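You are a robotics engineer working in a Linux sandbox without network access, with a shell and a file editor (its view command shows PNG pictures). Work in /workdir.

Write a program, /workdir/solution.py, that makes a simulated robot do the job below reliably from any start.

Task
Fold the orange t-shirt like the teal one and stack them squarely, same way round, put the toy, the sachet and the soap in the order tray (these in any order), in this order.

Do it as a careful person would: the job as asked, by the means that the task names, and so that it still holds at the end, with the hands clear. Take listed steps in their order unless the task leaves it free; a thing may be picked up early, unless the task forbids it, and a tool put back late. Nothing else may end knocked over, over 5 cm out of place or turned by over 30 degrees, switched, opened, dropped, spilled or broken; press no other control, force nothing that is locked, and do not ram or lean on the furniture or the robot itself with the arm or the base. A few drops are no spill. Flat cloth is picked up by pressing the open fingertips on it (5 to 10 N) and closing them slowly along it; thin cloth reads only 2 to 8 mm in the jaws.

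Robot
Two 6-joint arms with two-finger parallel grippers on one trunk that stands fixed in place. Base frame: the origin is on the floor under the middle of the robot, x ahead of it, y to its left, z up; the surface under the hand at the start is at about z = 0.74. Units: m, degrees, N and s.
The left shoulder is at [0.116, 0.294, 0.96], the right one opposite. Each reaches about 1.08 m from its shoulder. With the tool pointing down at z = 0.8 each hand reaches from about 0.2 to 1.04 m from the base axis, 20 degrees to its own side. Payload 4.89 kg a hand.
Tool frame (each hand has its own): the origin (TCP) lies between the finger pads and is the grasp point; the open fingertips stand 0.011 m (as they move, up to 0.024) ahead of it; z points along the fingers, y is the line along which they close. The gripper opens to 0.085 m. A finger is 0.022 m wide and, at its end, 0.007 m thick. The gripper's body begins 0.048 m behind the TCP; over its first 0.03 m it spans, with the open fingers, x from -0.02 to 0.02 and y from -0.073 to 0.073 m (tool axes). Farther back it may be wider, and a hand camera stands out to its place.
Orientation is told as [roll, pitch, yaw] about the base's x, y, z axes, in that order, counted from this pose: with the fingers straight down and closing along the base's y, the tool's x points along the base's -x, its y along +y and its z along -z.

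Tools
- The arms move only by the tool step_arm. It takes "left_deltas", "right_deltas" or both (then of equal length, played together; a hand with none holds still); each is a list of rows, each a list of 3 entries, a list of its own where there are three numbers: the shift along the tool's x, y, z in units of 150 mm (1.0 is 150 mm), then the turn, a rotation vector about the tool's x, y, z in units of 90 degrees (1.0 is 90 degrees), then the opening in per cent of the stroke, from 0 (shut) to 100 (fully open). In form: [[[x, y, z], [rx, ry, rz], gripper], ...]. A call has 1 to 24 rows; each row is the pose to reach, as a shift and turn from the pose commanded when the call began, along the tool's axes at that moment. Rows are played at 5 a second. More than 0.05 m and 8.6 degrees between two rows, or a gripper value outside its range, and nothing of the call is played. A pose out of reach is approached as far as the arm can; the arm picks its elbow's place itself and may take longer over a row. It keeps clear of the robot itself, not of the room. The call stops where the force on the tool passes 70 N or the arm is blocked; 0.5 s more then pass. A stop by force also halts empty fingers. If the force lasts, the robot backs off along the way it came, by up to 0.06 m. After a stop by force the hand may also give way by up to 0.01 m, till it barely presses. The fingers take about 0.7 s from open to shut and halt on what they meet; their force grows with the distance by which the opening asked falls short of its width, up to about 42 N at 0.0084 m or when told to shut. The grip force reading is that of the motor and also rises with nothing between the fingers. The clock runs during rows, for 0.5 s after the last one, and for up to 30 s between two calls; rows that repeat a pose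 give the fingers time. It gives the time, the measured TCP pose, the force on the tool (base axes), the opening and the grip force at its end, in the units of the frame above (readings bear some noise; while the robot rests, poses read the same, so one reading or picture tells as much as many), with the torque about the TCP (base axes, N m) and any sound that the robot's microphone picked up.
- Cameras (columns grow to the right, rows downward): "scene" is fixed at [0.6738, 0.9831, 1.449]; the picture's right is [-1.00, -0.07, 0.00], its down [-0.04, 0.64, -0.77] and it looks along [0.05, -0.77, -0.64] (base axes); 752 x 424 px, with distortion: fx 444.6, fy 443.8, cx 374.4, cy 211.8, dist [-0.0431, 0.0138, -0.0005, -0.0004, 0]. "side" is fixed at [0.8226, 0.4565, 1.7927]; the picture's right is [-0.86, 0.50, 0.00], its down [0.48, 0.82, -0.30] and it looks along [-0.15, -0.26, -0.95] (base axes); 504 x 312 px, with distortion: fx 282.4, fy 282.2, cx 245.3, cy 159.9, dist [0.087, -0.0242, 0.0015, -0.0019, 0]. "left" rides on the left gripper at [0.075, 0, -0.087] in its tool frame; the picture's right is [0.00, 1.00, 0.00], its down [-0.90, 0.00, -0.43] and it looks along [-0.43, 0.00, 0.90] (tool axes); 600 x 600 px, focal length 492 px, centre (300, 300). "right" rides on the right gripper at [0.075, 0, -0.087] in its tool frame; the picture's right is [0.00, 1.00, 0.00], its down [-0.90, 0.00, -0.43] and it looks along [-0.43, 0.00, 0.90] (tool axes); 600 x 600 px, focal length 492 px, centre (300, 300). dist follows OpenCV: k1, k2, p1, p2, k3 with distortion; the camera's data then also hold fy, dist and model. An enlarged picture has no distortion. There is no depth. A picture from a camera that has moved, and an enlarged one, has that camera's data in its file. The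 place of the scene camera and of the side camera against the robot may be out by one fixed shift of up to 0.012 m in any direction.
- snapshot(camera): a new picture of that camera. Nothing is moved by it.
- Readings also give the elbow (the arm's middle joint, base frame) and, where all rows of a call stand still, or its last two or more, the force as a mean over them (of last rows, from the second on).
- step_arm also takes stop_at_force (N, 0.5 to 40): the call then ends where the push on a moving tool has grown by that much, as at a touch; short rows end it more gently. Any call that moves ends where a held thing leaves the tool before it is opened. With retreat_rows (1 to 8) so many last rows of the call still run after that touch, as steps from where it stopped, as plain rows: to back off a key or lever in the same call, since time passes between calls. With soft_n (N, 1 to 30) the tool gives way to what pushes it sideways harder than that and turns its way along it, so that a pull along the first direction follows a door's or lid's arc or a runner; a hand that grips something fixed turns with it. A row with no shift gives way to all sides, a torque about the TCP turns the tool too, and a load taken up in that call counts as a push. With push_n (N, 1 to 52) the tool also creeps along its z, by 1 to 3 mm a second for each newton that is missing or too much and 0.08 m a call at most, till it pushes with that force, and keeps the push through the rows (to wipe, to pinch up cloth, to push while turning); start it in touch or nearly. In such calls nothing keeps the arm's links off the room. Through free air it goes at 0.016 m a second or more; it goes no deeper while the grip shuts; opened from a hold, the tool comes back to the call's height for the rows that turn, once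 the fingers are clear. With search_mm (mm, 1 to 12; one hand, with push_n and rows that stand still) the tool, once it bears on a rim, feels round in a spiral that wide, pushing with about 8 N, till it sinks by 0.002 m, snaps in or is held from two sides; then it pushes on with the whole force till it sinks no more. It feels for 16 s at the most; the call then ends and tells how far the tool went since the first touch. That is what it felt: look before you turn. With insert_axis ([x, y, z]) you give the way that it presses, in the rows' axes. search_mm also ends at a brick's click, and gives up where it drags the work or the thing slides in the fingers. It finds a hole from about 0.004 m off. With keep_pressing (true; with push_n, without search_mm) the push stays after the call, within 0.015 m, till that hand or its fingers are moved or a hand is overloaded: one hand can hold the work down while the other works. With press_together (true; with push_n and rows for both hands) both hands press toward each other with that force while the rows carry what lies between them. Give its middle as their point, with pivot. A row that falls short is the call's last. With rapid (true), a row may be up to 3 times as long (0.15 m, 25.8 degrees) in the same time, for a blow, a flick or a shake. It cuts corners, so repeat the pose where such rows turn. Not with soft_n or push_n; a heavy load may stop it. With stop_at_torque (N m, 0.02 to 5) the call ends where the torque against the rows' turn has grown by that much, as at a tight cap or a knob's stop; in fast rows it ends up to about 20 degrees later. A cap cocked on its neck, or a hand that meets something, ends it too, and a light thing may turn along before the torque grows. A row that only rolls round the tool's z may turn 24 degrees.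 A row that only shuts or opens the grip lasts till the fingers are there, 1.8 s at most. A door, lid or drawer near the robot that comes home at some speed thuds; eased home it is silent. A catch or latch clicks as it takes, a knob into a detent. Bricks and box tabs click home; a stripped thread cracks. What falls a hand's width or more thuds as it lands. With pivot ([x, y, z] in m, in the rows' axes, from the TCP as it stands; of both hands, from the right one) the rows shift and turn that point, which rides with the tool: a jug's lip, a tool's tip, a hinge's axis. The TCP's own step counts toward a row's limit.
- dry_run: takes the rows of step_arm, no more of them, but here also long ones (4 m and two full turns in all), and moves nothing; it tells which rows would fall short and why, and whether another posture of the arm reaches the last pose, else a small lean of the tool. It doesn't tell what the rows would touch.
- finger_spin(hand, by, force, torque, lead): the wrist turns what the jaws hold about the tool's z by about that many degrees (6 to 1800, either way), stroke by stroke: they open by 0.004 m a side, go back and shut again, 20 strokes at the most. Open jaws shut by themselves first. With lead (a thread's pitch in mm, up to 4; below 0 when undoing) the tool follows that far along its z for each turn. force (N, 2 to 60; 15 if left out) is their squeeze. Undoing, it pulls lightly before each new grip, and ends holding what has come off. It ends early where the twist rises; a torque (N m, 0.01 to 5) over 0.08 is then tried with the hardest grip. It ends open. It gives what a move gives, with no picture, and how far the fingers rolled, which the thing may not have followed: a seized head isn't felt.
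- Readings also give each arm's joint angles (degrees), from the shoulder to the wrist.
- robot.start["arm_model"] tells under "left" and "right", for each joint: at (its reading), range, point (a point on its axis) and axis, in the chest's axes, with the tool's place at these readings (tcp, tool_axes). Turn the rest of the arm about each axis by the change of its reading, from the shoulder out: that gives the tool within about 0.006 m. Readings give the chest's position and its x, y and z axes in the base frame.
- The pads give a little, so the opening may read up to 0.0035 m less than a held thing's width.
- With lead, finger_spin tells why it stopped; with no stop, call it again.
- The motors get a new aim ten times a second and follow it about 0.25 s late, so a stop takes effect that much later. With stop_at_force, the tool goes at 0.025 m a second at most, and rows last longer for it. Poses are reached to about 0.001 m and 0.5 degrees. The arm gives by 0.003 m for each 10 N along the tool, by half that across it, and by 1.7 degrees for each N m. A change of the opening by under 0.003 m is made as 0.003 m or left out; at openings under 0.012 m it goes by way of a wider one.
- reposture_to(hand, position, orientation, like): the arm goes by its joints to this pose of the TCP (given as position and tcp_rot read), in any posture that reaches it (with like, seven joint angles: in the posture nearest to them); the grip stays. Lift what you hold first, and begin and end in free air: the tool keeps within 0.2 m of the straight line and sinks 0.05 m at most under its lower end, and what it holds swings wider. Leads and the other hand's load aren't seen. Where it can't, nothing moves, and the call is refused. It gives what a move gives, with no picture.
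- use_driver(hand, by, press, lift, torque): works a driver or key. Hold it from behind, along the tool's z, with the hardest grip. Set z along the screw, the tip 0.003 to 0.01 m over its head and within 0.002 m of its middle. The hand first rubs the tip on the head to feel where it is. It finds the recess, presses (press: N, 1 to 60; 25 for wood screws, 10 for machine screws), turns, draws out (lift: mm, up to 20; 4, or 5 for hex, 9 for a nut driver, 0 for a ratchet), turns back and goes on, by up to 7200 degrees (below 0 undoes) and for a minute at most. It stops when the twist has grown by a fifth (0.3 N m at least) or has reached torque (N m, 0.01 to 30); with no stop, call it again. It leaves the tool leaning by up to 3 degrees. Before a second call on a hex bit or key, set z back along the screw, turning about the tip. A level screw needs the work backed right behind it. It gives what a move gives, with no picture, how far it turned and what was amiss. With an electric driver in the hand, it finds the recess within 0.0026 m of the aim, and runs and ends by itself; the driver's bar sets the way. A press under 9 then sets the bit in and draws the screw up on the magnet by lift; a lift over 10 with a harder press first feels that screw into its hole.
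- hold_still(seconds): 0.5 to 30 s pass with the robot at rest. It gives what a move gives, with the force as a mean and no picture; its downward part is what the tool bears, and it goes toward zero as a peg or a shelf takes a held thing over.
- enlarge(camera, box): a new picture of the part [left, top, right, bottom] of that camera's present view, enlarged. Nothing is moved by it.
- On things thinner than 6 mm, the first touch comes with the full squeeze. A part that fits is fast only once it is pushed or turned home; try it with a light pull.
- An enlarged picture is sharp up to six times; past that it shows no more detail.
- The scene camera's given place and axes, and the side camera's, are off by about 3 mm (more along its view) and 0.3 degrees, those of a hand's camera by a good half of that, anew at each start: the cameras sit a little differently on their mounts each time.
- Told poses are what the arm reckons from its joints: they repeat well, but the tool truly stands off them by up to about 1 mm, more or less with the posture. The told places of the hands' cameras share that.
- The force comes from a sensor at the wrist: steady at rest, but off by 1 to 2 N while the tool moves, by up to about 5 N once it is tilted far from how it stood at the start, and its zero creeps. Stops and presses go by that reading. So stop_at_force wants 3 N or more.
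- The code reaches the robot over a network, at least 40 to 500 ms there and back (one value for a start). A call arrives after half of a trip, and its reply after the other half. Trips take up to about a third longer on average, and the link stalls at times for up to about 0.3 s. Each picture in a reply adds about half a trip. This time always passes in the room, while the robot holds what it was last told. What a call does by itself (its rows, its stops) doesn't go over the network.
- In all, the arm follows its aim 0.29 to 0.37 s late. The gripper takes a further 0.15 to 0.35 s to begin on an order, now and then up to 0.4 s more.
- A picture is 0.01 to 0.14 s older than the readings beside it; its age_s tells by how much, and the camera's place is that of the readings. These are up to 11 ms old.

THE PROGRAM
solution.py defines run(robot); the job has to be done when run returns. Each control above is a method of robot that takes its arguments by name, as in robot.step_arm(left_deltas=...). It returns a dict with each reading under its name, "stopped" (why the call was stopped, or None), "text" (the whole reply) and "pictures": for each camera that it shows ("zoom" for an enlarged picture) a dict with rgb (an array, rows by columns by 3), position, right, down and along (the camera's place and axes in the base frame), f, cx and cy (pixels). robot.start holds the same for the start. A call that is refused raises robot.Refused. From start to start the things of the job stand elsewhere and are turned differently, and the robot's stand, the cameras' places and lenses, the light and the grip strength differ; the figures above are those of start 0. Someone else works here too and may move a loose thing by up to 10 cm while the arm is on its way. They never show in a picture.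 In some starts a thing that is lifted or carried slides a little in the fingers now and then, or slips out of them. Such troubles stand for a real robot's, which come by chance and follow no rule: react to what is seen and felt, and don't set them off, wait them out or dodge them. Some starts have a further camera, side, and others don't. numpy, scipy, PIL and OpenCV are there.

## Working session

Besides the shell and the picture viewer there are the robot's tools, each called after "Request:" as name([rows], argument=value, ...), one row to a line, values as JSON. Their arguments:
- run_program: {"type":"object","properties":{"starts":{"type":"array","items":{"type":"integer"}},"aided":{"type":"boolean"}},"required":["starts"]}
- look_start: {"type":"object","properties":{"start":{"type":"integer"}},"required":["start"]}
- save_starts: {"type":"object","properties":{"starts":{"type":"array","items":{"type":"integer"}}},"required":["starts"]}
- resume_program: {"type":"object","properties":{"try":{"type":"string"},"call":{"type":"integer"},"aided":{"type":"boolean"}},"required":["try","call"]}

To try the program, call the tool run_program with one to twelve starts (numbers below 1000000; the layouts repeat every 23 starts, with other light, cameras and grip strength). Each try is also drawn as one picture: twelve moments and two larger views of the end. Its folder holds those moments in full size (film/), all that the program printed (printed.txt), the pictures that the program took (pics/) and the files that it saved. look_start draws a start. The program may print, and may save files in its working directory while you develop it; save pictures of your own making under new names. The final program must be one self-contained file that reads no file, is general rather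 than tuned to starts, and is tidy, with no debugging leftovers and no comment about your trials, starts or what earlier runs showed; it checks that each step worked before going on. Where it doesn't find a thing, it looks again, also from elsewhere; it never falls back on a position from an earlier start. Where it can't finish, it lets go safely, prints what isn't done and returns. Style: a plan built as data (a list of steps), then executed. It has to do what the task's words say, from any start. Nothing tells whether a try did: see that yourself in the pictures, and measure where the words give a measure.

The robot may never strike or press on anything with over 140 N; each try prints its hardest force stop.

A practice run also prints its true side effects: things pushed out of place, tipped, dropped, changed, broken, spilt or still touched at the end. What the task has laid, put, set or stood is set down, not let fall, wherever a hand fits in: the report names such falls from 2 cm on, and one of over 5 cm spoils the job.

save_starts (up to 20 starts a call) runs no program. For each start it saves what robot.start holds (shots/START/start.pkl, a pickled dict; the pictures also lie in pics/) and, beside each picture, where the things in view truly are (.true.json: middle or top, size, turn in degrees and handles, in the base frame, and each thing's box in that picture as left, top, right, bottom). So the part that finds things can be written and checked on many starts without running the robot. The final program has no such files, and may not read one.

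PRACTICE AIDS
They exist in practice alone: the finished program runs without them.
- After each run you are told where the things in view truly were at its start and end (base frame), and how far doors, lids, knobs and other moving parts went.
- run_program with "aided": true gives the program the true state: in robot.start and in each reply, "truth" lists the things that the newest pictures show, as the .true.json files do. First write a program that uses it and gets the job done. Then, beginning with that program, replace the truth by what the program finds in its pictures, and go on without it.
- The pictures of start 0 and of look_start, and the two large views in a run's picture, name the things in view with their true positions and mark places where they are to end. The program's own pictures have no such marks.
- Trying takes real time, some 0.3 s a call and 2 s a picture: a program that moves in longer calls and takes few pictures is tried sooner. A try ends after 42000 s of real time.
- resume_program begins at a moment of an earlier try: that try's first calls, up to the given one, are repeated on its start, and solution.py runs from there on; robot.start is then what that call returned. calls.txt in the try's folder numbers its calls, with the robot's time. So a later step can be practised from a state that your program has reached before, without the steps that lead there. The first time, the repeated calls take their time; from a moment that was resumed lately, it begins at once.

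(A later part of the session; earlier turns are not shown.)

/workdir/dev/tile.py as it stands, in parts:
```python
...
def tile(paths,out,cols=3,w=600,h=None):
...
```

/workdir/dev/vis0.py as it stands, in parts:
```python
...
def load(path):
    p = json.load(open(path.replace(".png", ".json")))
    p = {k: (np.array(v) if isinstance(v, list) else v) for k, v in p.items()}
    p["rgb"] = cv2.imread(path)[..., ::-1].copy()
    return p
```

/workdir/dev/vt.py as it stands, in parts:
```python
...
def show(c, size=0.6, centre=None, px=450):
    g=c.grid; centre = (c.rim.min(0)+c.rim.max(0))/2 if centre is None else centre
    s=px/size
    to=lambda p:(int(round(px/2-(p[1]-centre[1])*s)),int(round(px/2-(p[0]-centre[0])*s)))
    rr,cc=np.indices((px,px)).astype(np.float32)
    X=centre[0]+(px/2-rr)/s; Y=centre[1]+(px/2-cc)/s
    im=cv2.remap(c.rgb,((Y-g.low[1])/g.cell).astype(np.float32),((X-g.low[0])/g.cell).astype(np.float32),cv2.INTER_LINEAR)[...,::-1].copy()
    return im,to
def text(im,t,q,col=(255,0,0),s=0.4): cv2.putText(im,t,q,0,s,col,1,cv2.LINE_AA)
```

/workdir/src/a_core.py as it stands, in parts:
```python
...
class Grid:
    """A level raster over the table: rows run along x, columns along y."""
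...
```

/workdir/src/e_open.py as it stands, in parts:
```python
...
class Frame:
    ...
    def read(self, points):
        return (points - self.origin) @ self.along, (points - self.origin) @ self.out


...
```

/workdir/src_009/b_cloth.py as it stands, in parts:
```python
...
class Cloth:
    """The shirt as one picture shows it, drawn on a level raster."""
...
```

```bash
cd /workdir; cat src/g_things.py; cat dev/m5.py dev/mock.py dev/big.py dev/looks.py dev/tile.py dev/build.sh; ls runs; ls runs/010_start3 runs/010_start3/pics | head -100
```

```text
# ---------------------------------------------------------------- small things into the tray

GOODS = ("soap", "sachet", "toy")
TRAY_FLOOR = 0.004
TRAY_HALF = 0.072
CARRY_HEIGHT = 0.046
GRIP_HEIGHT = 0.005


class Tray:
    """The order tray; its first axis is the one that points away from the robot."""

    def __init__(self, box, heading):
        self.centre, self.heading = box.centre, heading + wrap(box.yaw - heading, 90)
        self.axes = np.array([way(self.heading), across(way(self.heading))])

    def inside(self, points):
        return (np.asarray(points) - self.centre) @ self.axes.T

    def outside(self, place):
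        return self.centre + np.asarray(place) @ self.axes

    def holds(self, box):
        return box is not None and np.abs(self.inside(box.corners())).max() < TRAY_HALF + 0.008

    def free_place(self, name, wish, others):
        """The place nearest to the wish with room for a thing and for the fingers at its sides."""
        grid = Grid((-0.1, -0.1), (0.1, 0.1), 0.001)
        free = (np.abs(grid.xy).max(2) < TRAY_HALF).astype(np.uint8)
        for box in others:
            cv2.fillConvexPoly(free, grid.index(self.inside(box.corners()))[:, ::-1].round().astype(np.int32), 0)
        room = ndimage.distance_transform_edt(free) * grid.cell
        length, width = SHAPES[name][:2]
        run, aside = np.abs(np.mgrid[-40:41, -40:41]) * grid.cell
        shape = (run <= length / 2) & (aside <= width / 2) | (run <= 0.02) & (aside <= width / 2 + 0.008)
        room = cv2.erode(room.astype(np.float32), shape.astype(np.uint8))
        score = np.minimum(room, 0.006) - 0.03 * np.linalg.norm(grid.xy - wish, axis=2)
        return grid.place(np.unravel_index(np.argmax(score), grid.shape))


def lean_for(xy, yaw, least=0.0):
    """The least lean with which the left hand reaches down to a place, and how far behind it the fingers grip."""
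    for lean in np.arange(least, 46.0, 2.5):
        behind = 0.017 * np.clip((lean - 10) / 15, 0, 1)
        axes, tips = tool(yaw, lean), at(xy - behind * way(yaw), TABLE + 0.01)
        if all(reaches("left", tips - 0.022 * axes[:, 2] + rise * UP, axes) for rise in (0.0, CARRY_HEIGHT)):
            break
    return lean, behind


def survey_tray(job):
    """Looks into the tray; returns the footprints of the goods that lie in it."""
    box, picture = measure(job.arms, "tray", 0.30, job.seen.get("tray"))
    job.tray = Tray(box, job.tray.heading if job.tray else outward("left", box.centre))
    job.seen["tray"] = box.centre
    boxes = {name: find_box(picture, name, 0.5, TABLE + TRAY_FLOOR) for name in GOODS}
    return {name: box for name, box in boxes.items() if job.tray.holds(box)}


def hover_over(job, name, lean, behind):
    """Brings the open hand over a thing, following it if it has moved; returns its middle, its heading and tool axes."""
    arms, box = job.arms, search(job.arms, name, job.seen["tray"] - vec(0.15, 0.0))
    for _ in range(5):
        ahead = outward("left", box.centre)
        yaw = ahead + wrap(box.yaw - ahead, 180)
        axes = tool(yaw, lean_for(box.centre, yaw, lean)[0])
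        spot = box.centre - behind * way(yaw)
        arms.hurry({"left": [(tcp_over(at(spot, TABLE + 0.085), axes, 100), axes, 100)]})
        seen = find_box(arms.picture("left"), name, 0.3)
        if seen and np.linalg.norm(seen.centre - box.centre) < 0.012 and abs(wrap(seen.yaw - yaw, 180)) < 8:
            yaw += wrap(seen.yaw - yaw, 180)
            return seen.centre, yaw, tool(yaw, lean_for(box.centre, yaw, lean)[0])
        box = seen or search(arms, name, box.centre)
    raise Trouble("the %s does not stay in view" % name)


def grips(arms, name):
    return arms.width["left"] > SHAPES[name][1] - 0.009 and arms.reply["left_grasp_force"] > 6


def pick_up(job, name, lean, behind):
    """Grips a thing no harder than needed and lifts it; returns where its near bottom edge is in tool axes."""
    arms, (length, width) = job.arms, SHAPES[name][:2]
    centre, yaw, axes = hover_over(job, name, lean, behind)
    low = tcp_over(at(centre - behind * way(yaw), TABLE + GRIP_HEIGHT), axes, 100 * width / STROKE)
    arms.move({"left": [(low + 0.03 * UP, axes, 100 * (width + 0.013) / STROKE, 4), (None, None, None, 2)]})
    if arms.move({"left": [(low,)]}, stop_at_force=6):
        raise Trouble("the fingers met something beside the %s" % name)
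    for squeeze in (0.003, 0.0065):
        arms.move({"left": [(None, None, 100 * (width - squeeze) / STROKE)]})
        if grips(arms, name):
            break
    job.way_back = [(low + CARRY_HEIGHT * UP, axes), (low + 0.001 * UP, axes)]
    arms.move({"left": [(low + CARRY_HEIGHT * UP, None, None, 3)]})
    if not grips(arms, name):
        raise Trouble("the %s did not come up" % name)
    return axes.T @ (at(centre - length / 2 * way(yaw), TABLE) - low)


def release(arms):
    arms.move({"left": [(None, None, 100 * (arms.width["left"] + 0.007) / STROKE)]})
    arms.move({"left": [(arms.position["left"] - 0.05 * arms.axes["left"][:, 2],)]})


def set_down(job, name, place, lean, heel):
    """Carries the held thing low over the rim and lowers it to the tray's floor; if it meets something, puts it back."""
    arms, tray = job.arms, job.tray
    axes = tool(tray.heading, lean)
    low = at(tray.outside(place - vec(SHAPES[name][0] / 2, 0.0)), TABLE + TRAY_FLOOR + 0.001) - axes @ heel
    high = low + (CARRY_HEIGHT - TRAY_FLOOR) * UP
    arms.move({"left": [(high, axes)]}, step=0.03)
    if not grips(arms, name):
        raise Trouble("the %s slipped out of the fingers" % name)
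    arms.move({"left": [(low,)]}, stop_at_force=4)
    if arms.position["left"][2] > low[2] + 0.012:
        arms.move({"left": [(high,), job.way_back[0]]}, step=0.03)
        arms.move({"left": job.way_back[1:]}, stop_at_force=4)
        release(arms)
        raise Trouble("the %s met something on its way into the tray" % name)
    release(arms)


def put_in_tray(job, name, wish):
    inside = survey_tray(job)
    if name not in inside:
        place = job.tray.free_place(name, vec(*wish), inside.values())
        lean, behind = lean_for(job.tray.outside(place), job.tray.heading)
        log("PLACE", name, place, lean, behind, job.tray.centre, job.tray.heading, list(inside))
        set_down(job, name, place, lean, pick_up(job, name, min(lean, 10.0), behind))
        if name not in survey_tray(job):
            raise Trouble("the %s is not in the tray" % name)
# whole pipeline on a kinematic mock with drawn pictures
import sys; sys.path.insert(0,'/workdir/dev')
from mock import *
import cv2,re
def camera(m,h):
    a=m.a[h]; n=lambda v:np.array(v)/np.linalg.norm(v)
    return dict(position=m.p[h]+a@np.array([0.075,0,-0.087]),right=a@np.array([0,1.,0]),down=a@n([-.9,0,-.43]),along=a@n([-.43,0,.9]),f=492.,cx=300.,cy=300.,rgb=np.full((600,600,3),170,np.uint8))
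def draw(ns,p,poly,z,col):
    poly=np.vstack([np.linspace(a,b,8,endpoint=False) for a,b in zip(poly,np.roll(poly,-1,0))])
    u,v,d=ns['project'](p,np.c_[poly,np.full(len(poly),z)]); k=d>0.02
    if k.sum()>2: cv2.fillPoly(p['rgb'],[np.clip(np.c_[u,v][k]*8,-1e5,1e5).astype(np.int32)],col,cv2.LINE_AA,3)
half=[(0.445,0),(0.451,0.035),(0.465,0.056),(0.415,0.17),(0.36,0.264),(0.267,0.218),(0.28,0.178),(0,0.173)]
def shirt(far=1,near=1):
    def side(f): return half if f else half[:3]+[(0.445,0.102),(0,0.102)]
    return np.array(side(far)+[(t,-l) for t,l in side(near)[:0:-1]])
def main(st):
    ns=setup(st); S=dict(poly=None,stage='heap')
    way,across,vec=ns['way'],ns['across'],ns['vec']
    def wrapf(name,after):
        f=ns[name]
        def g(*a,**k):
            r=f(*a,**k); after(*a); return r
        ns[name]=g
    def put(P,o,a,n): S['poly']=o+P[:,:1]*a+P[:,1:]*n
    def after_spread(J,hold,turns,kind):
        L,R=J.released; J.R._r.taut=0.32
        if kind=='corners':
            a=way(90); put(shirt(0,1)*[1,1],L-0.465*a-0.056*way(0),a,way(0)); S['stage']='r1'
            P=np.array(half[:3]+[(0,0.056)]+[(t,-l) for t,l in half[:0:-1]]); put(P,L-0.465*a-0.056*way(0),a,way(0))
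        else:
            a=way(18); n=way(108); put(shirt(1,0),L-0.35*a-0.25*n,a,n); S['stage']='r2'
    wrapf('spread',after_spread)
    def after_drape(J,hold,cuff): f=J.frame; S['f']=(f.origin-0.102*f.out,f.along,f.out); put(shirt(0,1),*S['f']); S['stage']='d'
    wrapf('drape',after_drape)
    lg=ns['Hold'].let_go
    def let_go(hold,*a):
        o,al,n=S.get('f',(0,0,0)); T=hold.tips(); lg(hold,*a)
        if S['stage']=='d':
            sh=0.102-0.08-(T['right'][:2]-o)@n*1.0-0.102-0.0+0.005
            S['f']=(o+((T['right'][:2]-o)@n+0.06)*n,al,n); put(shirt(0,0),*S['f']); S['stage']='strip'
        elif S['stage']=='strip':
            P=shirt(0,0); P[:,0]=np.maximum(P[:,0],0.232); P[:,0]=0.465-P[:,0]+0.19; put(P,*S['f']); S['stage']='packet'
        elif S['stage']=='packet': S['stage']='stacked'
    ns['Hold'].let_go=let_go
    def pic(m,cam):
        if cam=='scene': return {}
        p=camera(m,cam); th={t['name']:t for t in m.start['truth']}
        def rect(t,l,w,yaw):
            c=np.array(t.get('centre',t.get('top'))[:2]); a=way(yaw)*l/2; b=across(way(yaw))*w/2; return np.array([c+a+b,c+a-b,c-a-b,c-a+b])
        t=th['folded teal t-shirt']; draw(ns,p,rect(t,.23,.205,t['yaw']+90),0.771,(40,130,130))
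        if S['poly'] is None:
            c=np.array(th['orange t-shirt']['centre'][:2]); S['poly']=c+np.array([(0.1,0.1),(0.05,-0.02),(-0.02,-0.1),(-0.1,-0.05),(-0.05,0.08)])
        if S['stage']=='stacked': draw(ns,p,rect(t,.23,.205,t['yaw']+90),0.79,(200,100,40)); return p
        draw(ns,p,S['poly'],0.743,(200,100,40))
        if S['stage'] in('r1','r2'): c=S['poly'].mean(0); draw(ns,p,c+0.02*np.array([(1,1),(1,-1),(-1,-1),(-1,1)]),0.743,(230,230,230))
        return p
    m=Mock(st,pic,ns); ns['run'](m)
    L=[l for l in open('log.txt') if not l.startswith(('DRY','   TR'))]
    if len(sys.argv)==2: print(''.join(l[:230].rstrip()+'\n' for l in L if 'snapshot' not in l))
    else:
        for l in L:
            if l.startswith(('STEP',)): print(l.split()[1],end='; ')
            if l.startswith('pinch'): print(l[l.find('yaw'):].strip().replace('lean ','').replace('yaw ',''),end='; ')
            if 'REACH' in l or 'GAP' in l: print('\n  ',l[:12],l[l.rfind("['"):].strip()[:120])
            if l.startswith(('TROUBLE','HOLD')) or 'Error' in l or 'File' in l: print(re.sub(r'\[\[.*\]\]','',l.strip())[:70],end='; ')
        print('\n==',st,round(m.t))
for st in map(int,sys.argv[1:]): main(st)
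"""kinematic stand-in for the robot; pictures come from a callback"""
import sys,os,pickle,json,glob,numpy as np
from scipy.spatial.transform import Rotation as Ro
sys.path.insert(0,'/workdir/dev'); from vis0 import load
DOWN=np.diag([-1.,1,-1])
class Mock:
    class Refused(Exception): pass
    def __init__(s,start,pic,ns):
        s.start=pickle.load(open(f'/workdir/shots/{start}/start.pkl','rb')); s.pic=pic; s.ns=ns
        th={}
        for f in glob.glob(f'/workdir/shots/{start}/pics/*.true.json'):
            for t in json.load(open(f))['things']: th[t['name']]=t
        s.start['truth']=list(th.values()); s.t=0
        s.p={h:np.array(s.start[h+'_position']) for h in('left','right')}
        s.a={h:Ro.from_euler('xyz',s.start[h+'_tcp_rot'],degrees=True).as_matrix()@DOWN for h in s.p}
        s.o={h:100 for h in s.p}
    def reply(s,**k):
        r=dict(stopped=None,text='',t=round(s.t,1),pictures={},truth=s.start['truth']); r.update(k)
        for h in s.p:
            r[h+'_position']=s.p[h].round(4).tolist(); r[h+'_tcp_rot']=Ro.from_matrix(s.a[h]@DOWN).as_euler('xyz',degrees=True).tolist()
            r[h+'_width']=max(0.004,round(s.o[h]*0.00085,4)); r[h+'_contact_force']=[0,0,0]; r[h+'_grasp_force']=20
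        return r
    def dry_run(s,**k): return s.reply()
    def hold_still(s,seconds): s.t+=seconds; return s.reply()
    def step_arm(s,left_deltas=None,right_deltas=None,rapid=False,stop_at_force=None,**k):
        D={h:d for h,d in(('left',left_deltas),('right',right_deltas)) if d}
        n=len(list(D.values())[0]); assert 1<=n<=24 and all(len(d)==n for d in D.values())
        p0={h:s.p[h].copy() for h in D}; a0={h:s.a[h].copy() for h in D}; warn=[]; stopped=None
        for i in range(n):
            for h,d in D.items():
                p=p0[h]+a0[h]@np.array(d[i][0])*0.15; a=a0[h]@Ro.from_rotvec(np.array(d[i][1])*90,degrees=True).as_matrix()
                m=3 if rapid else 1
                assert np.linalg.norm(p-s.p[h])<=0.05*m and np.degrees(Ro.from_matrix(s.a[h].T@a).magnitude())<=8.6*m,('row too long',h,i)
                s.p[h],s.a[h],s.o[h]=p,a,d[i][2]
                P=s.ns['Posture'](h,p,a,s.o[h]); st,ro=P.stretch[0],P.roll[0]; low=(P.balls[0,6:,2]-P.RADII[6:]).min()-0.74
                if st>0.815 or st<0.2 or abs(ro)>172 or low<0.008: warn.append(f'REACH {h} row {i} {st:.3f} {low:.3f} {ro:.0f}')
            g=s.ns['gap_between'](*[s.ns['Posture'](h,s.p[h],s.a[h],s.o[h]).balls[0] for h in('left','right')])
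            if g<0.015: warn.append(f'GAP row {i} {g:.3f}')
            if stop_at_force and len(D)==2 and np.linalg.norm(s.p['left']-s.p['right'])>getattr(s,'taut',0.44): stopped='force'; break
        s.t+=0.2*n+0.8
        return s.reply(text='\n'.join(warn[:3]),stopped=stopped)
    def snapshot(s,camera):
        s.t+=0.3
        return s.reply(pictures={camera:s.pic(s,camera)})
def setup(start):
    d=f'/tmp/mock/000_start{start}'; os.makedirs(d,exist_ok=True); os.chdir(d)
    if os.path.exists('log.txt'): os.remove('log.txt')
    ns={}; exec(compile(open('/workdir/solution.py').read(),'solution.py','exec'),ns); return ns
# big.py cols px size run:start:n[:cam] ...
exec(open('/workdir/dev/vt.py').read())
cols=int(sys.argv[1]); px=int(sys.argv[2]); size=float(sys.argv[3]); ims=[]
G=Grid((0.2,-0.8),(1.3,0.6),0.001)
for a in sys.argv[4:]:
    r,s,n=a.split(':')[:3]
    f=glob.glob(f'/workdir/runs/{r}_start{s}/pics/{int(n):03d}_*.png')[0]
    c=Cloth(load(f),G,0.743); im,to=show(c,size,px=px); text(im,a,(4,14),(0,0,255),0.5)
    for x in np.arange(0.2,1.3,0.1):
        for y in np.arange(-0.8,0.6,0.1):
            q=to((x,y)); cv2.drawMarker(im,q,(255,0,0),cv2.MARKER_CROSS,5,1)
        text(im,f'{x:.1f}',(2,to((x,0))[1]))
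    for y in np.arange(-0.8,0.6,0.1): text(im,f'{y:.1f}',(to((0,y))[0]-10,px-4))
    ims.append(im)
tile(ims,'/workdir/dev/t.png',cols,px)
# looks.py RUN starts... : top views of a run with the pinches chosen
exec(open('/workdir/dev/vt.py').read())
run=sys.argv[1]; cols=int(sys.argv[2]); px=int(sys.argv[3]); ims=[]
G=Grid((0.2,-0.8),(1.3,0.3),0.0015)
for s in sys.argv[4:]:
    d=f'/workdir/runs/{run}_start{s}'; L=open(d+'/log.txt').read().split('\n')
    for f in sorted(glob.glob(d+'/pics/*_right.png'))[1:]:
        p=load(f)
        if p['position'][2]<1.25: continue
        c=Cloth(p,G,0.743)
        if c.rim is None: continue
        im,to=show(c,0.66,px=px); text(im,f'{s}:{f[-13:-10]} {c.area:.3f}',(4,14),(0,0,255),0.5)
        for t in c.tips():
            cv2.line(im,to(t.point),to(t.point+0.015*t.out),(255,0,0),1); text(im,f'{t.quality:.1f}'[1:],to(t.point+0.025*t.out+vec(-.005,0.01)))
        ims.append(im)
tile(ims,'/workdir/dev/t.png',cols,px)
import sys,cv2,numpy as np
def tile(paths,out,cols=3,w=600,h=None):
    ims=[]
    for p in paths:
        im=cv2.imread(p) if isinstance(p,str) else p
        s=w/im.shape[1]
        im=cv2.resize(im,None,fx=s,fy=s,interpolation=cv2.INTER_AREA if s<1 else cv2.INTER_CUBIC)
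        if isinstance(p,str): cv2.putText(im,'/'.join(p.split('/')[-3::2]),(5,18),0,0.55,(0,0,255),2)
        ims.append(im)
    H=max(i.shape[0] for i in ims)
    ims=[np.pad(i,((0,H-i.shape[0]),(0,max(0,w-i.shape[1])),(0,0)))[:,:w] for i in ims]
    while len(ims)%cols: ims.append(np.zeros_like(ims[0]))
    cv2.imwrite(out,np.vstack([np.hstack(ims[i:i+cols]) for i in range(0,len(ims),cols)]))
if __name__=='__main__':
    tile(sys.argv[3:],'/workdir/dev/t.png',int(sys.argv[1]),int(sys.argv[2]))
#!/bin/bash
# build.sh experiment.py : core + devkit + experiment
cd /workdir; cat src/[a-y]_*.py dev/devkit.py "$1" > solution.py; python3 -m py_compile solution.py && date
002_start0
003_start0
003_start1
004_start0
004_start1
004_start10
004_start11
004_start2
004_start3
004_start4
004_start5
004_start6
004_start7
004_start8
004_start9
005_start0
005_start1
005_start10
005_start11
005_start2
005_start3
005_start4
005_start5
005_start6
005_start7
005_start8
005_start9
007_start0
007_start1
007_start10
007_start3
007_start6
007_start9
008_start0
008_start1
008_start10
008_start11
008_start2
008_start3
008_start4
008_start5
008_start6
008_start7
008_start8
008_start9
009_start0
009_start1
009_start10
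009_start11
009_start2
009_start3
009_start4
009_start5
009_start6
009_start7
009_start8
009_start9
010_start0
010_start1
010_start10
010_start11
010_start2
010_start3
010_start4
010_start5
010_start6
010_start7
010_start8
010_start9
runs/010_start3:
calls.txt
film
film.png
log.txt
pics
printed.txt
solution.py

runs/010_start3/pics:
000_left.json
000_left.png
000_right.json
000_right.png
000_scene.json
000_scene.png
000_side.json
000_side.png
003_left.json
003_left.png
005_left.json
005_left.png
008_right.json
008_right.png
010_right.json
010_right.png
013_left.json
013_left.png
014_right.json
014_right.png
026_right.json
026_right.png
029_left.json
029_left.png
030_right.json
030_right.png
044_right.json
044_right.png
046_left.json
046_left.png
047_right.json
047_right.png
052_scene.json
052_scene.png
054_scene.json
054_scene.png
060_right.json
060_right.png
063_left.json
063_left.png
064_right.json
064_right.png
067_scene.json
067_scene.png
069_scene.json
069_scene.png
073_right.json
073_right.png
076_left.json
076_left.png
077_right.json
077_right.png
081_scene.json
081_scene.png
082_right.json
082_right.png
089_right.json
089_right.png
091_left.json
091_left.png
```

```bash
cd /workdir; for s in 0 1 2 3 4 5 6 7 8 9 10 11; do echo "== $s"; grep -hE "^(near|READY|STRIP|HEM|PACKET|STACKED|TROUBLE|HOLD|STEP)" runs/010_start$s/log.txt | cut -c1-230; done
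```

```text
== 0
near 0.48 left 0.12 edge 0 1 0 end
STEP open_shirt
HOLD corners [[0.724, 0.12], [0.522, 0.048]] [49, -40] {'left': 40.73666556275947, 'right': 130.1815945841821}
HOLD shoulders [[0.592, -0.061], [0.893, 0.058]] [-8, 69] {'left': -82.14513450177833, 'right': -158.51946969624913}
HOLD drape [[0.918, 0.057], [0.556, 0.037]] [-132, -55] {'left': 95.2586007569973, 'right': 95.2586007569973}
READY stray 0.005 neck [ 0.459 -0.099] cuff [ 0.319 -0.347] hem [-0.014 -0.221] moved [-0.027  0.025] turn 2.671
STEP fold_near_side
STRIP want 0.2 widths [0.235 0.217] stray 0.006 0.008 length 0.468 neck [ 0.461 -0.103] shift 0.099 moved [-0.024 -0.09 ] turn -5.667
STEP fold_in_half
HEM expected 0.188 -0.111 seen None ahead 0.046
PACKET run 0.08 0.379 reach -0.249 0.008 size 0.299 0.257 area 0.063
STEP stack
STACKED run -0.184 0.126 reach -0.158 0.106 size 0.31 0.263 area 0.058
STEP pat
STACKED run -0.184 0.125 reach -0.156 0.107 size 0.309 0.263 area 0.058
STEP goods
== 1
near 0.605 left 0.1 edge 30 1 0 end
STEP open_shirt
HOLD corners [[0.864, 0.054], [0.68, -0.061]] [-117, -27] {'left': 27.098183507547134, 'right': 117.14948760728197}
HOLD drape [[0.663, -0.079], [0.769, -0.451]] [-12, 54] {'left': -7.4599641975450055, 'right': -7.4599641975450055}
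READY stray 0.007 neck [ 0.474 -0.111] cuff [ 0.346 -0.377] hem [-0.008 -0.243] moved [-0.017  0.028] turn 3.622
STEP fold_near_side
TROUBLE a side of the shirt is not where it should be
== 2
near 0.48 left 0.12 corner 38 0 0 end
STEP open_shirt
HOLD corners [[0.6, -0.001], [0.389, -0.048]] [-140, -48] {'left': 50.24662231759956, 'right': 138.4623319173378}
HOLD drape [[0.568, -0.044], [0.659, -0.428]] [-23, 56] {'left': -4.894171141970858, 'right': -4.894171141970858}
READY stray 0.009 neck [ 0.461 -0.123] cuff [ 0.342 -0.376] hem [-0.007 -0.26 ] moved [-0.014  0.028] turn 4.216
STEP fold_near_side
STRIP want 0.216 widths [0.23  0.229] stray 0.008 0.005 length 0.473 neck None shift 0.088 moved [-0.03  -0.083] turn -6.42
STEP fold_in_half
TROUBLE the fingers did not catch the cloth
== 3
near 0.555 left 0.119 edge 0 0 25 side
STEP open_shirt
HOLD corners [[0.884, 0.057], [0.718, -0.08]] [-111, -22] {'left': 21.356011350363417, 'right': 111.75719612706052}
HOLD shoulders [[0.661, -0.123], [0.961, 0.036]] [-1, 62] {'left': -88.82282641013992, 'right': -167.45995304742627}
HOLD drape [[0.979, 0.054], [0.593, 0.033]] [17, -56] {'left': 95.25755031857052, 'right': 95.25755031857052}
READY stray 0.014 neck [ 0.467 -0.117] cuff [ 0.358 -0.383] hem [-0.011 -0.263] moved [-0.015  0.026] turn 6.245
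STEP fold_near_side
STRIP want 0.216 widths [0.241 0.242] stray 0.008 0.003 length 0.477 neck [ 0.467 -0.12 ] shift 0.095 moved [-0.018 -0.081] turn -4.759
STEP fold_in_half
HEM expected 0.19 -0.122 seen [ 0.196 -0.144] ahead 0.05
PACKET run 0.077 0.382 reach -0.277 0.007 size 0.304 0.283 area 0.07
STEP stack
TROUBLE the edges of the shirt cannot be reached
== 4
near 0.48 left 0.087 edge 30 0 0 end
STEP open_shirt
HOLD corners [[0.763, -0.037], [0.557, -0.109]] [-133, -40] {'left': 43.00216446575365, 'right': 129.66456529795516}
HOLD shoulders [[0.585, -0.156], [0.892, -0.017]] [-10, 78] {'left': -80.3812539973359, 'right': -167.92305666876345}
HOLD drape [[0.931, -0.005], [0.534, -0.014]] [23, -53] {'left': 96.86059776189975, 'right': 96.86059776189975}
READY stray 0.005 neck [ 0.471 -0.12 ] cuff [ 0.344 -0.379] hem [ 0.008 -0.277] moved [-0.012  0.025] turn 4.629
STEP fold_near_side
STRIP want 0.216 widths [0.233 0.244] stray 0.004 0.009 length 0.475 neck [ 0.47  -0.123] shift 0.084 moved [-0.018 -0.068] turn -4.519
STEP fold_in_half
HEM expected 0.189 -0.121 seen None ahead 0.051
PACKET run 0.111 0.392 reach -0.265 -0.003 size 0.282 0.262 area 0.065
STEP stack
STACKED run -0.183 0.124 reach -0.15 0.12 size 0.307 0.27 area 0.062
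STEP goods
== 5
near 0.48 left 0.12 corner 38 1 25 side
STEP open_shirt
HOLD corners [[0.69, -0.044], [0.476, -0.077]] [-143, -53] {'left': 52.76111561360068, 'right': 143.23468940216338}
HOLD drape [[0.585, -0.056], [0.658, -0.422]] [-10, 52] {'left': -2.632299234948178, 'right': -2.632299234948178}
READY stray 0.003 neck None cuff [ 0.345 -0.347] hem [-0.005 -0.247] moved [-0.007  0.02 ] turn 3.859
HOLD drape [[0.492, -0.009], [0.579, -0.364]] [-9, 56] {'left': -4.89368373175428, 'right': -4.89368373175428}
READY stray 0.004 neck [ 0.468 -0.087] cuff [ 0.336 -0.351] hem [ 0.002 -0.262] moved [-0.006  0.008] turn 0.98
HOLD drape [[0.495, -0.0], [0.555, -0.342]] [-4, 48] {'left': -1.2191746629344635, 'right': -1.2191746629344635}
READY stray 0.008 neck [ 0.433 -0.112] cuff [ 0.314 -0.342] hem [ 0.01  -0.251] moved [-0.002  0.022] turn 3.346
STEP fold_near_side
STRIP want 0.216 widths [0.243 0.219] stray 0.006 0.015 length 0.439 neck [ 0.435 -0.118] shift 0.083 moved [-0.027 -0.083] turn -6.561
STEP fold_in_half
HEM expected 0.174 -0.115 seen None ahead 0.045
PACKET run 0.101 0.391 reach -0.26 0.033 size 0.29 0.292 area 0.052
STEP stack
TROUBLE the shirt is not where it was seen
== 6
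near 0.515 left 0.12 edge 0 1 25 end
STEP open_shirt
HOLD corners [[0.781, 0.169], [0.758, -0.102]] [-94, 81] {'left': 3.776869721722562, 'right': 9.305554420605404}
HOLD drape [[0.708, 0.021], [0.533, -0.31]] [-61, 8] {'left': 36.291447080325966, 'right': 36.291447080325966}
READY stray 0.003 neck [ 0.469 -0.091] cuff [ 0.352 -0.362] hem [ 0.021 -0.285] moved [-0.006  0.013] turn 1.747
HOLD drape [[0.52, 0.013], [0.572, -0.325]] [-15, 39] {'left': -0.3338659055922193, 'right': -0.3338659055922193}
READY stray 0.007 neck [ 0.471 -0.106] cuff [ 0.341 -0.367] hem [-0.006 -0.246] moved [-0.015  0.02 ] turn 2.659
STEP fold_near_side
STRIP want 0.213 widths [0.231 0.24 ] stray 0.006 0.008 length 0.47 neck [ 0.468 -0.11 ] shift 0.093 moved [-0.023 -0.089] turn -6.494
STEP fold_in_half
HEM expected 0.193 -0.119 seen None ahead 0.039
PACKET run 0.1 0.378 reach -0.264 0.003 size 0.279 0.267 area 0.061
STEP stack
STACKED run -0.174 0.121 reach -0.171 0.117 size 0.295 0.288 area 0.064
STEP pat
STACKED run -0.175 0.121 reach -0.171 0.117 size 0.296 0.288 area 0.064
STEP goods
== 7
near 0.48 left 0.12 edge 30 1 0 side
STEP open_shirt
HOLD corners [[0.653, -0.022], [0.487, -0.163]] [-113, -20] {'left': 22.846327551802148, 'right': 110.48821783979861}
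HOLD drape [[0.573, -0.068], [0.673, -0.438]] [-9, 60] {'left': -6.291000643571877, 'right': -6.291000643571877}
READY stray 0.007 neck [ 0.473 -0.102] cuff [ 0.348 -0.365] hem [ 0.002 -0.261] moved [-0.009  0.027] turn 4.29
STEP fold_near_side
STRIP want 0.203 widths [0.212 0.239] stray 0.007 0.01 length 0.475 neck [ 0.472 -0.109] shift 0.1 moved [-0.027 -0.094] turn -7.18
STEP fold_in_half
TROUBLE the fingers did not catch the cloth
== 8
near 0.48 left 0.12 corner 38 1 0 end
STEP open_shirt
HOLD corners [[0.741, 0.088], [0.557, -0.022]] [-121, -32] {'left': 31.416678665357892, 'right': 122.14501029647602}
HOLD shoulders [[0.582, -0.045], [0.886, 0.054]] [-14, 73] {'left': -76.42502910793448, 'right': -177.70944180318207}
HOLD drape [[0.934, 0.02], [0.542, 0.045]] [-157, -62] {'left': 101.82682510174735, 'right': 101.82682510174735}
READY stray 0.009 neck [ 0.453 -0.112] cuff [ 0.318 -0.361] hem [ 0.017 -0.272] moved [0.004 0.03 ] turn 6.176
STEP fold_near_side
STRIP want 0.216 widths [0.224 0.215] stray 0.009 0.006 length 0.462 neck [ 0.451 -0.113] shift 0.091 moved [-0.021 -0.084] turn -5.31
STEP fold_in_half
HEM expected 0.185 -0.112 seen None ahead 0.046
PACKET run 0.093 0.38 reach -0.229 0.027 size 0.287 0.255 area 0.061
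STEP stack
STACKED run -0.166 0.132 reach -0.146 0.113 size 0.298 0.259 area 0.054
STEP goods
TROUBLE the fingers met something beside the toy
TROUBLE the fingers met something beside the toy
TROUBLE the fingers met something beside the toy
== 9
near 0.48 left 0.12 edge 0 1 0 side
STEP open_shirt
HOLD corners [[0.807, 0.053], [0.623, -0.059]] [-117, -30] {'left': 27.267128480722818, 'right': 120.34023418345942}
TROUBLE the hands were stopped (stopped in row 17 (right hand): the held thing left the tool; the commanded pose is now the measured one)
HOLD corners [[0.885, -0.164], [0.451, -0.165]] [1, -65] {'left': 43.990281107981275, 'right': 155.455245796741}
HOLD drape [[0.585, -0.088], [0.718, -0.425]] [-9, 63] {'left': -13.053593448318836, 'right': -13.053593448318836}
READY stray 0.006 neck [ 0.468 -0.112] cuff [ 0.329 -0.375] hem [-0.013 -0.227] moved [-0.014  0.026] turn 3.608
STEP fold_near_side
STRIP want 0.216 widths [0.25  0.222] stray 0.006 0.012 length 0.479 neck [ 0.475 -0.118] shift 0.085 moved [-0.026 -0.081] turn -6.373
STEP fold_in_half
HEM expected 0.197 -0.119 seen [ 0.199 -0.154] ahead 0.04
PACKET run 0.124 0.409 reach -0.28 -0.003 size 0.285 0.278 area 0.067
STEP stack
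STACKED run -0.198 0.133 reach -0.115 0.114 size 0.331 0.228 area 0.06
STEP pat
STACKED run -0.196 0.133 reach -0.115 0.115 size 0.329 0.23 area 0.06
STEP goods
== 10
near 0.52 left 0.12 edge 30 1 25 end
STEP open_shirt
HOLD corners [[0.864, 0.066], [0.659, 0.007]] [44, -46] {'left': 46.080259282591044, 'right': 135.51555887288117}
HOLD shoulders [[0.622, -0.076], [0.928, 0.049]] [-2, 68] {'left': -87.96108818636861, 'right': -158.01975242924766}
HOLD drape [[0.967, 0.031], [0.591, 0.067]] [-154, -62] {'left': 103.73244987860113, 'right': 103.73244987860113}
READY stray 0.003 neck [ 0.459 -0.111] cuff [ 0.34  -0.358] hem [ 0.012 -0.25 ] moved [-0.018  0.03 ] turn 4.44
STEP fold_near_side
STRIP want 0.216 widths [0.242 0.224] stray 0.003 0.016 length 0.463 neck [ 0.458 -0.109] shift 0.099 moved [-0.018 -0.091] turn -4.68
STEP fold_in_half
HEM expected 0.186 -0.114 seen None ahead 0.046
PACKET run 0.094 0.38 reach -0.264 0.014 size 0.286 0.278 area 0.067
STEP stack
STACKED run -0.181 0.122 reach -0.176 0.114 size 0.302 0.289 area 0.063
STEP goods
TROUBLE the sachet did not come up
TROUBLE the sachet did not come up
TROUBLE the fingers met something beside the toy
TROUBLE the fingers met something beside the toy
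TROUBLE the fingers met something beside the toy
== 11
near 0.48 left 0.12 edge 30 0 25 end
STEP open_shirt
HOLD corners [[0.801, 0.085], [0.595, 0.04]] [43, -49] {'left': 47.386213901095914, 'right': 139.05856666268437}
HOLD shoulders [[0.59, -0.056], [0.894, 0.056]] [-12, 65] {'left': -77.79658340686066, 'right': -154.75690928404373}
HOLD drape [[0.92, 0.031], [0.545, 0.067]] [-87, -66] {'left': 103.89753538129027, 'right': 103.89753538129027}
READY stray 0.003 neck [ 0.47  -0.107] cuff [ 0.339 -0.362] hem [ 0.003 -0.254] moved [-0.004  0.023] turn 3.957
STEP fold_near_side
STRIP want 0.214 widths [0.239 0.23 ] stray 0.004 0.009 length 0.469 neck [ 0.469 -0.109] shift 0.085 moved [-0.019 -0.074] turn -4.54
STEP fold_in_half
HEM expected 0.19 -0.117 seen [ 0.204 -0.152] ahead 0.043
PACKET run 0.114 0.413 reach -0.271 0.049 size 0.298 0.32 area 0.051
STEP stack
STACKED run -0.174 0.131 reach -0.166 0.087 size 0.304 0.253 area 0.054
STEP goods
```

```bash
cd /workdir; cat dev/vt.py; for s in 3 4 11; do grep -E "snapshot|TRUTH|STEP" runs/010_start$s/log.txt | cut -c1-260 | sed -n '/fold_near_side/,/goods/p'; echo; done; python3 -c "
import json
for t in json.load(open('shots/0/pics/'+[f for f in __import__('os').listdir('shots/0/pics') if 'scene.true' in f][0]))['things']:
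    if 'shirt' in t['name']: print(t)
"
```

```text
import sys,glob,json,re,pickle; sys.path.insert(0,'/workdir/dev')
import numpy as np, cv2
from vis0 import load
from tile import tile
exec(''.join(open(f).read() for f in sorted(glob.glob('/workdir/src/[a-y]_*.py'))))
def show(c, size=0.6, centre=None, px=450):
    g=c.grid; centre = (c.rim.min(0)+c.rim.max(0))/2 if centre is None else centre
    s=px/size
    to=lambda p:(int(round(px/2-(p[1]-centre[1])*s)),int(round(px/2-(p[0]-centre[0])*s)))
    rr,cc=np.indices((px,px)).astype(np.float32)
    X=centre[0]+(px/2-rr)/s; Y=centre[1]+(px/2-cc)/s
    im=cv2.remap(c.rgb,((Y-g.low[1])/g.cell).astype(np.float32),((X-g.low[0])/g.cell).astype(np.float32),cv2.INTER_LINEAR)[...,::-1].copy()
    return im,to
def text(im,t,q,col=(255,0,0),s=0.4): cv2.putText(im,t,q,0,s,col,1,cv2.LINE_AA)
STEP fold_near_side
[48] snapshot left t=None real=2
[49] snapshot right t=None real=1
   TRUTH [[0.811, -0.359, 0.757], [0.645, -0.388, 0.742], [0.532, -0.014, 0.741], [0.767, 0.014, 0.754]] neck [0.79, 0.076, 0.742] open 0.74 top 0.782
[52] snapshot scene t=None real=6
   TRUTH [[0.733, -0.372, 0.756], [0.576, -0.385, 0.766], [0.53, -0.017, 0.852], [0.723, 0.005, 0.754]] neck [0.745, 0.066, 0.742] open 0.7 top 0.854
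[54] snapshot scene t=None real=5
   TRUTH [[0.733, -0.372, 0.756], [0.612, -0.386, 0.747], [0.717, -0.016, 0.765], [0.725, 0.005, 0.754]] neck [0.747, 0.066, 0.742] open 0.59 top 0.779
[58] snapshot right t=None real=2
   TRUTH [[0.733, -0.372, 0.756], [0.608, -0.386, 0.752], [0.719, -0.027, 0.764], [0.724, 0.003, 0.756]] neck [0.747, 0.066, 0.742] open 0.6 top 0.779
STEP fold_in_half
[60] snapshot left t=None real=1
[61] snapshot right t=None real=1
   TRUTH [[0.733, -0.372, 0.756], [0.608, -0.386, 0.752], [0.719, -0.027, 0.764], [0.724, 0.003, 0.756]] neck [0.747, 0.066, 0.742] open 0.6 top 0.779
[64] snapshot scene t=None real=5
   TRUTH [[0.738, -0.274, 0.756], [0.614, -0.287, 0.752], [0.673, -0.067, 0.745], [0.779, -0.098, 0.748]] neck [0.736, -0.06, 0.843] open 0.41 top 0.869
[65] snapshot right t=None real=7
   TRUTH [[0.738, -0.274, 0.756], [0.614, -0.287, 0.752], [0.673, -0.067, 0.745], [0.779, -0.098, 0.748]] neck [0.736, -0.06, 0.843] open 0.41 top 0.869
[71] snapshot right t=None real=1
   TRUTH [[0.746, -0.279, 0.756], [0.621, -0.302, 0.751], [0.666, -0.084, 0.745], [0.775, -0.103, 0.748]] neck [0.717, -0.179, 0.746] open 0.41 top 0.787
STEP stack
[73] snapshot left t=None real=1

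STEP fold_near_side
[47] snapshot left t=None real=1
[48] snapshot right t=None real=2
   TRUTH [[0.744, -0.386, 0.746], [0.571, -0.396, 0.742], [0.465, -0.047, 0.742], [0.691, -0.026, 0.754]] neck [0.717, 0.049, 0.742] open 0.71 top 0.773
[51] snapshot scene t=None real=6
   TRUTH [[0.68, -0.396, 0.746], [0.508, -0.393, 0.767], [0.474, -0.047, 0.843], [0.655, -0.033, 0.754]] neck [0.683, 0.043, 0.742] open 0.69 top 0.854
[53] snapshot scene t=None real=5
   TRUTH [[0.681, -0.396, 0.746], [0.548, -0.395, 0.751], [0.664, -0.052, 0.758], [0.655, -0.033, 0.751]] neck [0.683, 0.043, 0.742] open 0.6 top 0.777
[57] snapshot right t=None real=2
   TRUTH [[0.681, -0.396, 0.746], [0.558, -0.397, 0.752], [0.668, -0.063, 0.759], [0.661, -0.04, 0.758]] neck [0.683, 0.043, 0.742] open 0.59 top 0.776
STEP fold_in_half
[59] snapshot left t=None real=1
[60] snapshot right t=None real=1
   TRUTH [[0.681, -0.396, 0.746], [0.558, -0.397, 0.752], [0.668, -0.063, 0.759], [0.661, -0.04, 0.758]] neck [0.683, 0.043, 0.742] open 0.59 top 0.776
[63] snapshot scene t=None real=6
   TRUTH [[0.675, -0.286, 0.746], [0.543, -0.284, 0.753], [0.61, -0.096, 0.745], [0.668, -0.1, 0.768]] neck [0.673, -0.091, 0.867] open 0.38 top 0.881
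[64] snapshot right t=None real=10
   TRUTH [[0.675, -0.286, 0.746], [0.543, -0.284, 0.753], [0.61, -0.096, 0.745], [0.667, -0.1, 0.768]] neck [0.673, -0.091, 0.867] open 0.38 top 0.881
[70] snapshot right t=None real=2
   TRUTH [[0.683, -0.281, 0.746], [0.547, -0.285, 0.752], [0.611, -0.094, 0.748], [0.659, -0.115, 0.745]] neck [0.66, -0.207, 0.757] open 0.38 top 0.787
STEP stack
[72] snapshot left t=None real=2
[75] snapshot left t=None real=1
[76] snapshot right t=None real=1
   TRUTH [[0.683, -0.281, 0.746], [0.547, -0.285, 0.752], [0.611, -0.094, 0.748], [0.659, -0.115, 0.745]] neck [0.66, -0.207, 0.757] open 0.38 top 0.787
[79] snapshot scene t=None real=6
   TRUTH [[0.705, -0.112, 1.058], [0.567, -0.11, 1.055], [0.628, -0.078, 0.768], [0.641, -0.092, 0.759]] neck [0.676, -0.061, 0.742] open 0.17 top 1.066
[81] snapshot scene t=None real=7
   TRUTH [[0.336, 0.296, 1.075], [0.353, 0.159, 1.065], [0.409, 0.152, 0.764], [0.429, 0.139, 0.765]] neck [0.496, 0.108, 0.755] open 0.25 top 1.079
[83] snapshot scene t=None real=6
   TRUTH [[0.631, 0.318, 0.807], [0.638, 0.181, 0.798], [0.413, 0.155, 0.761], [0.431, 0.14, 0.765]] neck [0.498, 0.112, 0.749] open 0.36 top 0.817
[88] snapshot left t=None real=2
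[89] snapshot scene t=None real=2
   TRUTH [[0.638, 0.312, 0.788], [0.654, 0.183, 0.786], [0.413, 0.154, 0.761], [0.431, 0.14, 0.765]] neck [0.498, 0.112, 0.748] open 0.37 top 0.816
STEP goods

STEP fold_near_side
[47] snapshot left t=None real=1
[48] snapshot right t=None real=1
   TRUTH [[0.751, -0.351, 0.75], [0.581, -0.36, 0.742], [0.481, -0.009, 0.741], [0.685, 0.012, 0.748]] neck [0.734, 0.1, 0.744] open 0.69 top 0.78
[51] snapshot scene t=None real=5
   TRUTH [[0.681, -0.362, 0.75], [0.513, -0.359, 0.759], [0.483, -0.01, 0.842], [0.644, 0.006, 0.748]] neck [0.696, 0.09, 0.743] open 0.67 top 0.847
[53] snapshot scene t=None real=5
   TRUTH [[0.681, -0.362, 0.75], [0.537, -0.357, 0.755], [0.662, -0.015, 0.765], [0.645, 0.007, 0.745]] neck [0.696, 0.09, 0.743] open 0.59 top 0.781
[57] snapshot right t=None real=1
   TRUTH [[0.681, -0.362, 0.75], [0.526, -0.362, 0.745], [0.66, -0.024, 0.767], [0.645, 0.009, 0.746]] neck [0.696, 0.09, 0.743] open 0.6 top 0.78
STEP fold_in_half
[59] snapshot left t=None real=2
[60] snapshot right t=None real=1
   TRUTH [[0.681, -0.362, 0.75], [0.526, -0.362, 0.745], [0.66, -0.024, 0.767], [0.645, 0.009, 0.746]] neck [0.696, 0.09, 0.743] open 0.6 top 0.78
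[63] snapshot scene t=None real=5
   TRUTH [[0.675, -0.25, 0.746], [0.51, -0.241, 0.742], [0.607, -0.042, 0.745], [0.709, -0.095, 0.754]] neck [0.689, -0.046, 0.868] open 0.42 top 0.877
[64] snapshot right t=None real=5
   TRUTH [[0.675, -0.25, 0.746], [0.51, -0.241, 0.742], [0.607, -0.042, 0.745], [0.709, -0.095, 0.754]] neck [0.688, -0.046, 0.868] open 0.42 top 0.877
[69] snapshot right t=None real=2
   TRUTH [[0.676, -0.249, 0.746], [0.51, -0.241, 0.742], [0.606, -0.046, 0.745], [0.708, -0.097, 0.753]] neck [0.651, -0.143, 0.748] open 0.42 top 0.786
STEP stack
[71] snapshot left t=None real=1
[73] snapshot left t=None real=1
[74] snapshot right t=None real=1
   TRUTH [[0.676, -0.249, 0.746], [0.51, -0.241, 0.742], [0.606, -0.046, 0.745], [0.708, -0.097, 0.753]] neck [0.651, -0.143, 0.748] open 0.42 top 0.786
[77] snapshot scene t=None real=4
   TRUTH [[0.731, -0.088, 1.036], [0.59, -0.08, 1.057], [0.61, -0.03, 0.767], [0.734, -0.009, 0.778]] neck [0.675, -0.001, 0.742] open 0.19 top 1.074
[79] snapshot scene t=None real=5
   TRUTH [[0.367, 0.47, 0.899], [0.433, 0.29, 1.075], [0.472, 0.259, 0.76], [0.565, 0.195, 0.767]] neck [0.541, 0.248, 0.743] open 0.18 top 1.09
[81] snapshot scene t=None real=6
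   TRUTH [[0.573, 0.412, 0.785], [0.736, 0.304, 0.783], [0.469, 0.264, 0.751], [0.568, 0.197, 0.768]] neck [0.54, 0.248, 0.742] open 0.33 top 0.833
[86] snapshot left t=None real=2
[87] snapshot scene t=None real=2
   TRUTH [[0.573, 0.412, 0.786], [0.719, 0.296, 0.742], [0.469, 0.264, 0.751], [0.567, 0.196, 0.767]] neck [0.54, 0.248, 0.742] open 0.33 top 0.831
STEP goods

{'name': 'orange t-shirt', 'centre': [0.605, 0.025, 0.765], 'corners': [[0.502, -0.037, 0.752], [0.597, -0.086, 0.756], [0.728, 0.11, 0.744], [0.606, 0.152, 0.756]], 'top_z': 0.824, 'own_corners': [[0.521, 0.04, 0.742], [0.597, -0.007, 0.754], [0.602, 0.127, 0.741], [0.576, -0.044, 0.741]], 'lies_open': 0.19, 'neck': [0.686, 0.099, 0.743], 'box': [375, 153, 461, 215]}
{'name': 'folded teal t-shirt', 'centre': [0.56, 0.447, 0.771], 'size': [0.215, 0.244, 0.021], 'yaw': -87.0, 'tilt': 0, 'foot_top_z': [0.761, 0.781], 'box': [389, 265, 519, 358]}
{'name': 'folded grey t-shirt', 'centre': [0.565, 0.454, 0.75], 'size': [0.215, 0.244, 0.021], 'yaw': -90.0, 'tilt': 0, 'foot_top_z': [0.74, 0.761], 'box': [385, 283, 513, 365]}
```

```bash
cd /workdir; python3 dev/big.py 3 560 0.62 010:3:60 010:3:73 010:3:89 010:4:60 010:4:73 010:4:89 2>&1 | tail -3; ls runs/010_start4/pics/*right.png
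```

```text
    f=glob.glob(f'/workdir/runs/{r}_start{s}/pics/{int(n):03d}_*.png')[0]
      ~~~~~~~~~~~~~~~~~~~~~~~~~~~~~~~~~~~~~~~~~~~~~~~~~~~~~~~~~~~~~~~~^^^
IndexError: list index out of range
runs/010_start4/pics/000_right.png
runs/010_start4/pics/008_right.png
runs/010_start4/pics/010_right.png
runs/010_start4/pics/014_right.png
runs/010_start4/pics/027_right.png
runs/010_start4/pics/031_right.png
runs/010_start4/pics/042_right.png
runs/010_start4/pics/045_right.png
runs/010_start4/pics/058_right.png
runs/010_start4/pics/062_right.png
runs/010_start4/pics/073_right.png
runs/010_start4/pics/076_right.png
runs/010_start4/pics/081_right.png
runs/010_start4/pics/088_right.png
runs/010_start4/pics/095_right.png
```

```bash
cd /workdir; cat > dev/tops.py <<'E'
# tops.py RUN cols px last starts... : the last few top views of each start
exec(open('/workdir/dev/vt.py').read())
run=sys.argv[1]; cols=int(sys.argv[2]); px=int(sys.argv[3]); sel=eval('slice('+sys.argv[4]+')'); ims=[]
G=Grid((0.2,-0.8),(1.3,0.6),0.001)
for s in sys.argv[5:]:
    d=f'/workdir/runs/{run}_start{s}'
    fs=[f for f in sorted(glob.glob(d+'/pics/*_right.png'))[1:] if json.load(open(f[:-3]+'json')).get('position',[0,0,0])[2]>1.33]
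    for f in fs[sel]:
        c=Cloth(load(f),G,0.746)
        if c.rim is None: continue
        im,to=show(c,0.56,px=px); text(im,f'{s}:{f[-13:-10]} {c.area:.3f}',(4,14),(0,0,255),0.5)
        for x in np.arange(0.2,1.3,0.1):
            for y in np.arange(-0.8,0.6,0.1): cv2.drawMarker(im,to((x,y)),(255,0,0),cv2.MARKER_CROSS,5,1)
            text(im,f'{x:.1f}',(2,to((x,0))[1]))
        for y in np.arange(-0.8,0.6,0.1): text(im,f'{y:.1f}',(to((0,y))[0]-10,px-4))
        ims.append(im)
tile(ims,'/workdir/dev/t.png',cols,px)
E
cat runs/010_start4/pics/058_right.json; python3 dev/tops.py 010 3 560 "-3,None" 3 4
```

```text
{"position": [0.456, -0.1917, 1.417], "right": [-0.001, 1.0, -0.0048], "down": [0.9034, 0.003, 0.4289], "along": [0.4289, -0.004, -0.9033], "f": 492.0, "cx": 300.0, "cy": 300.0, "age_s": 0.042}
```

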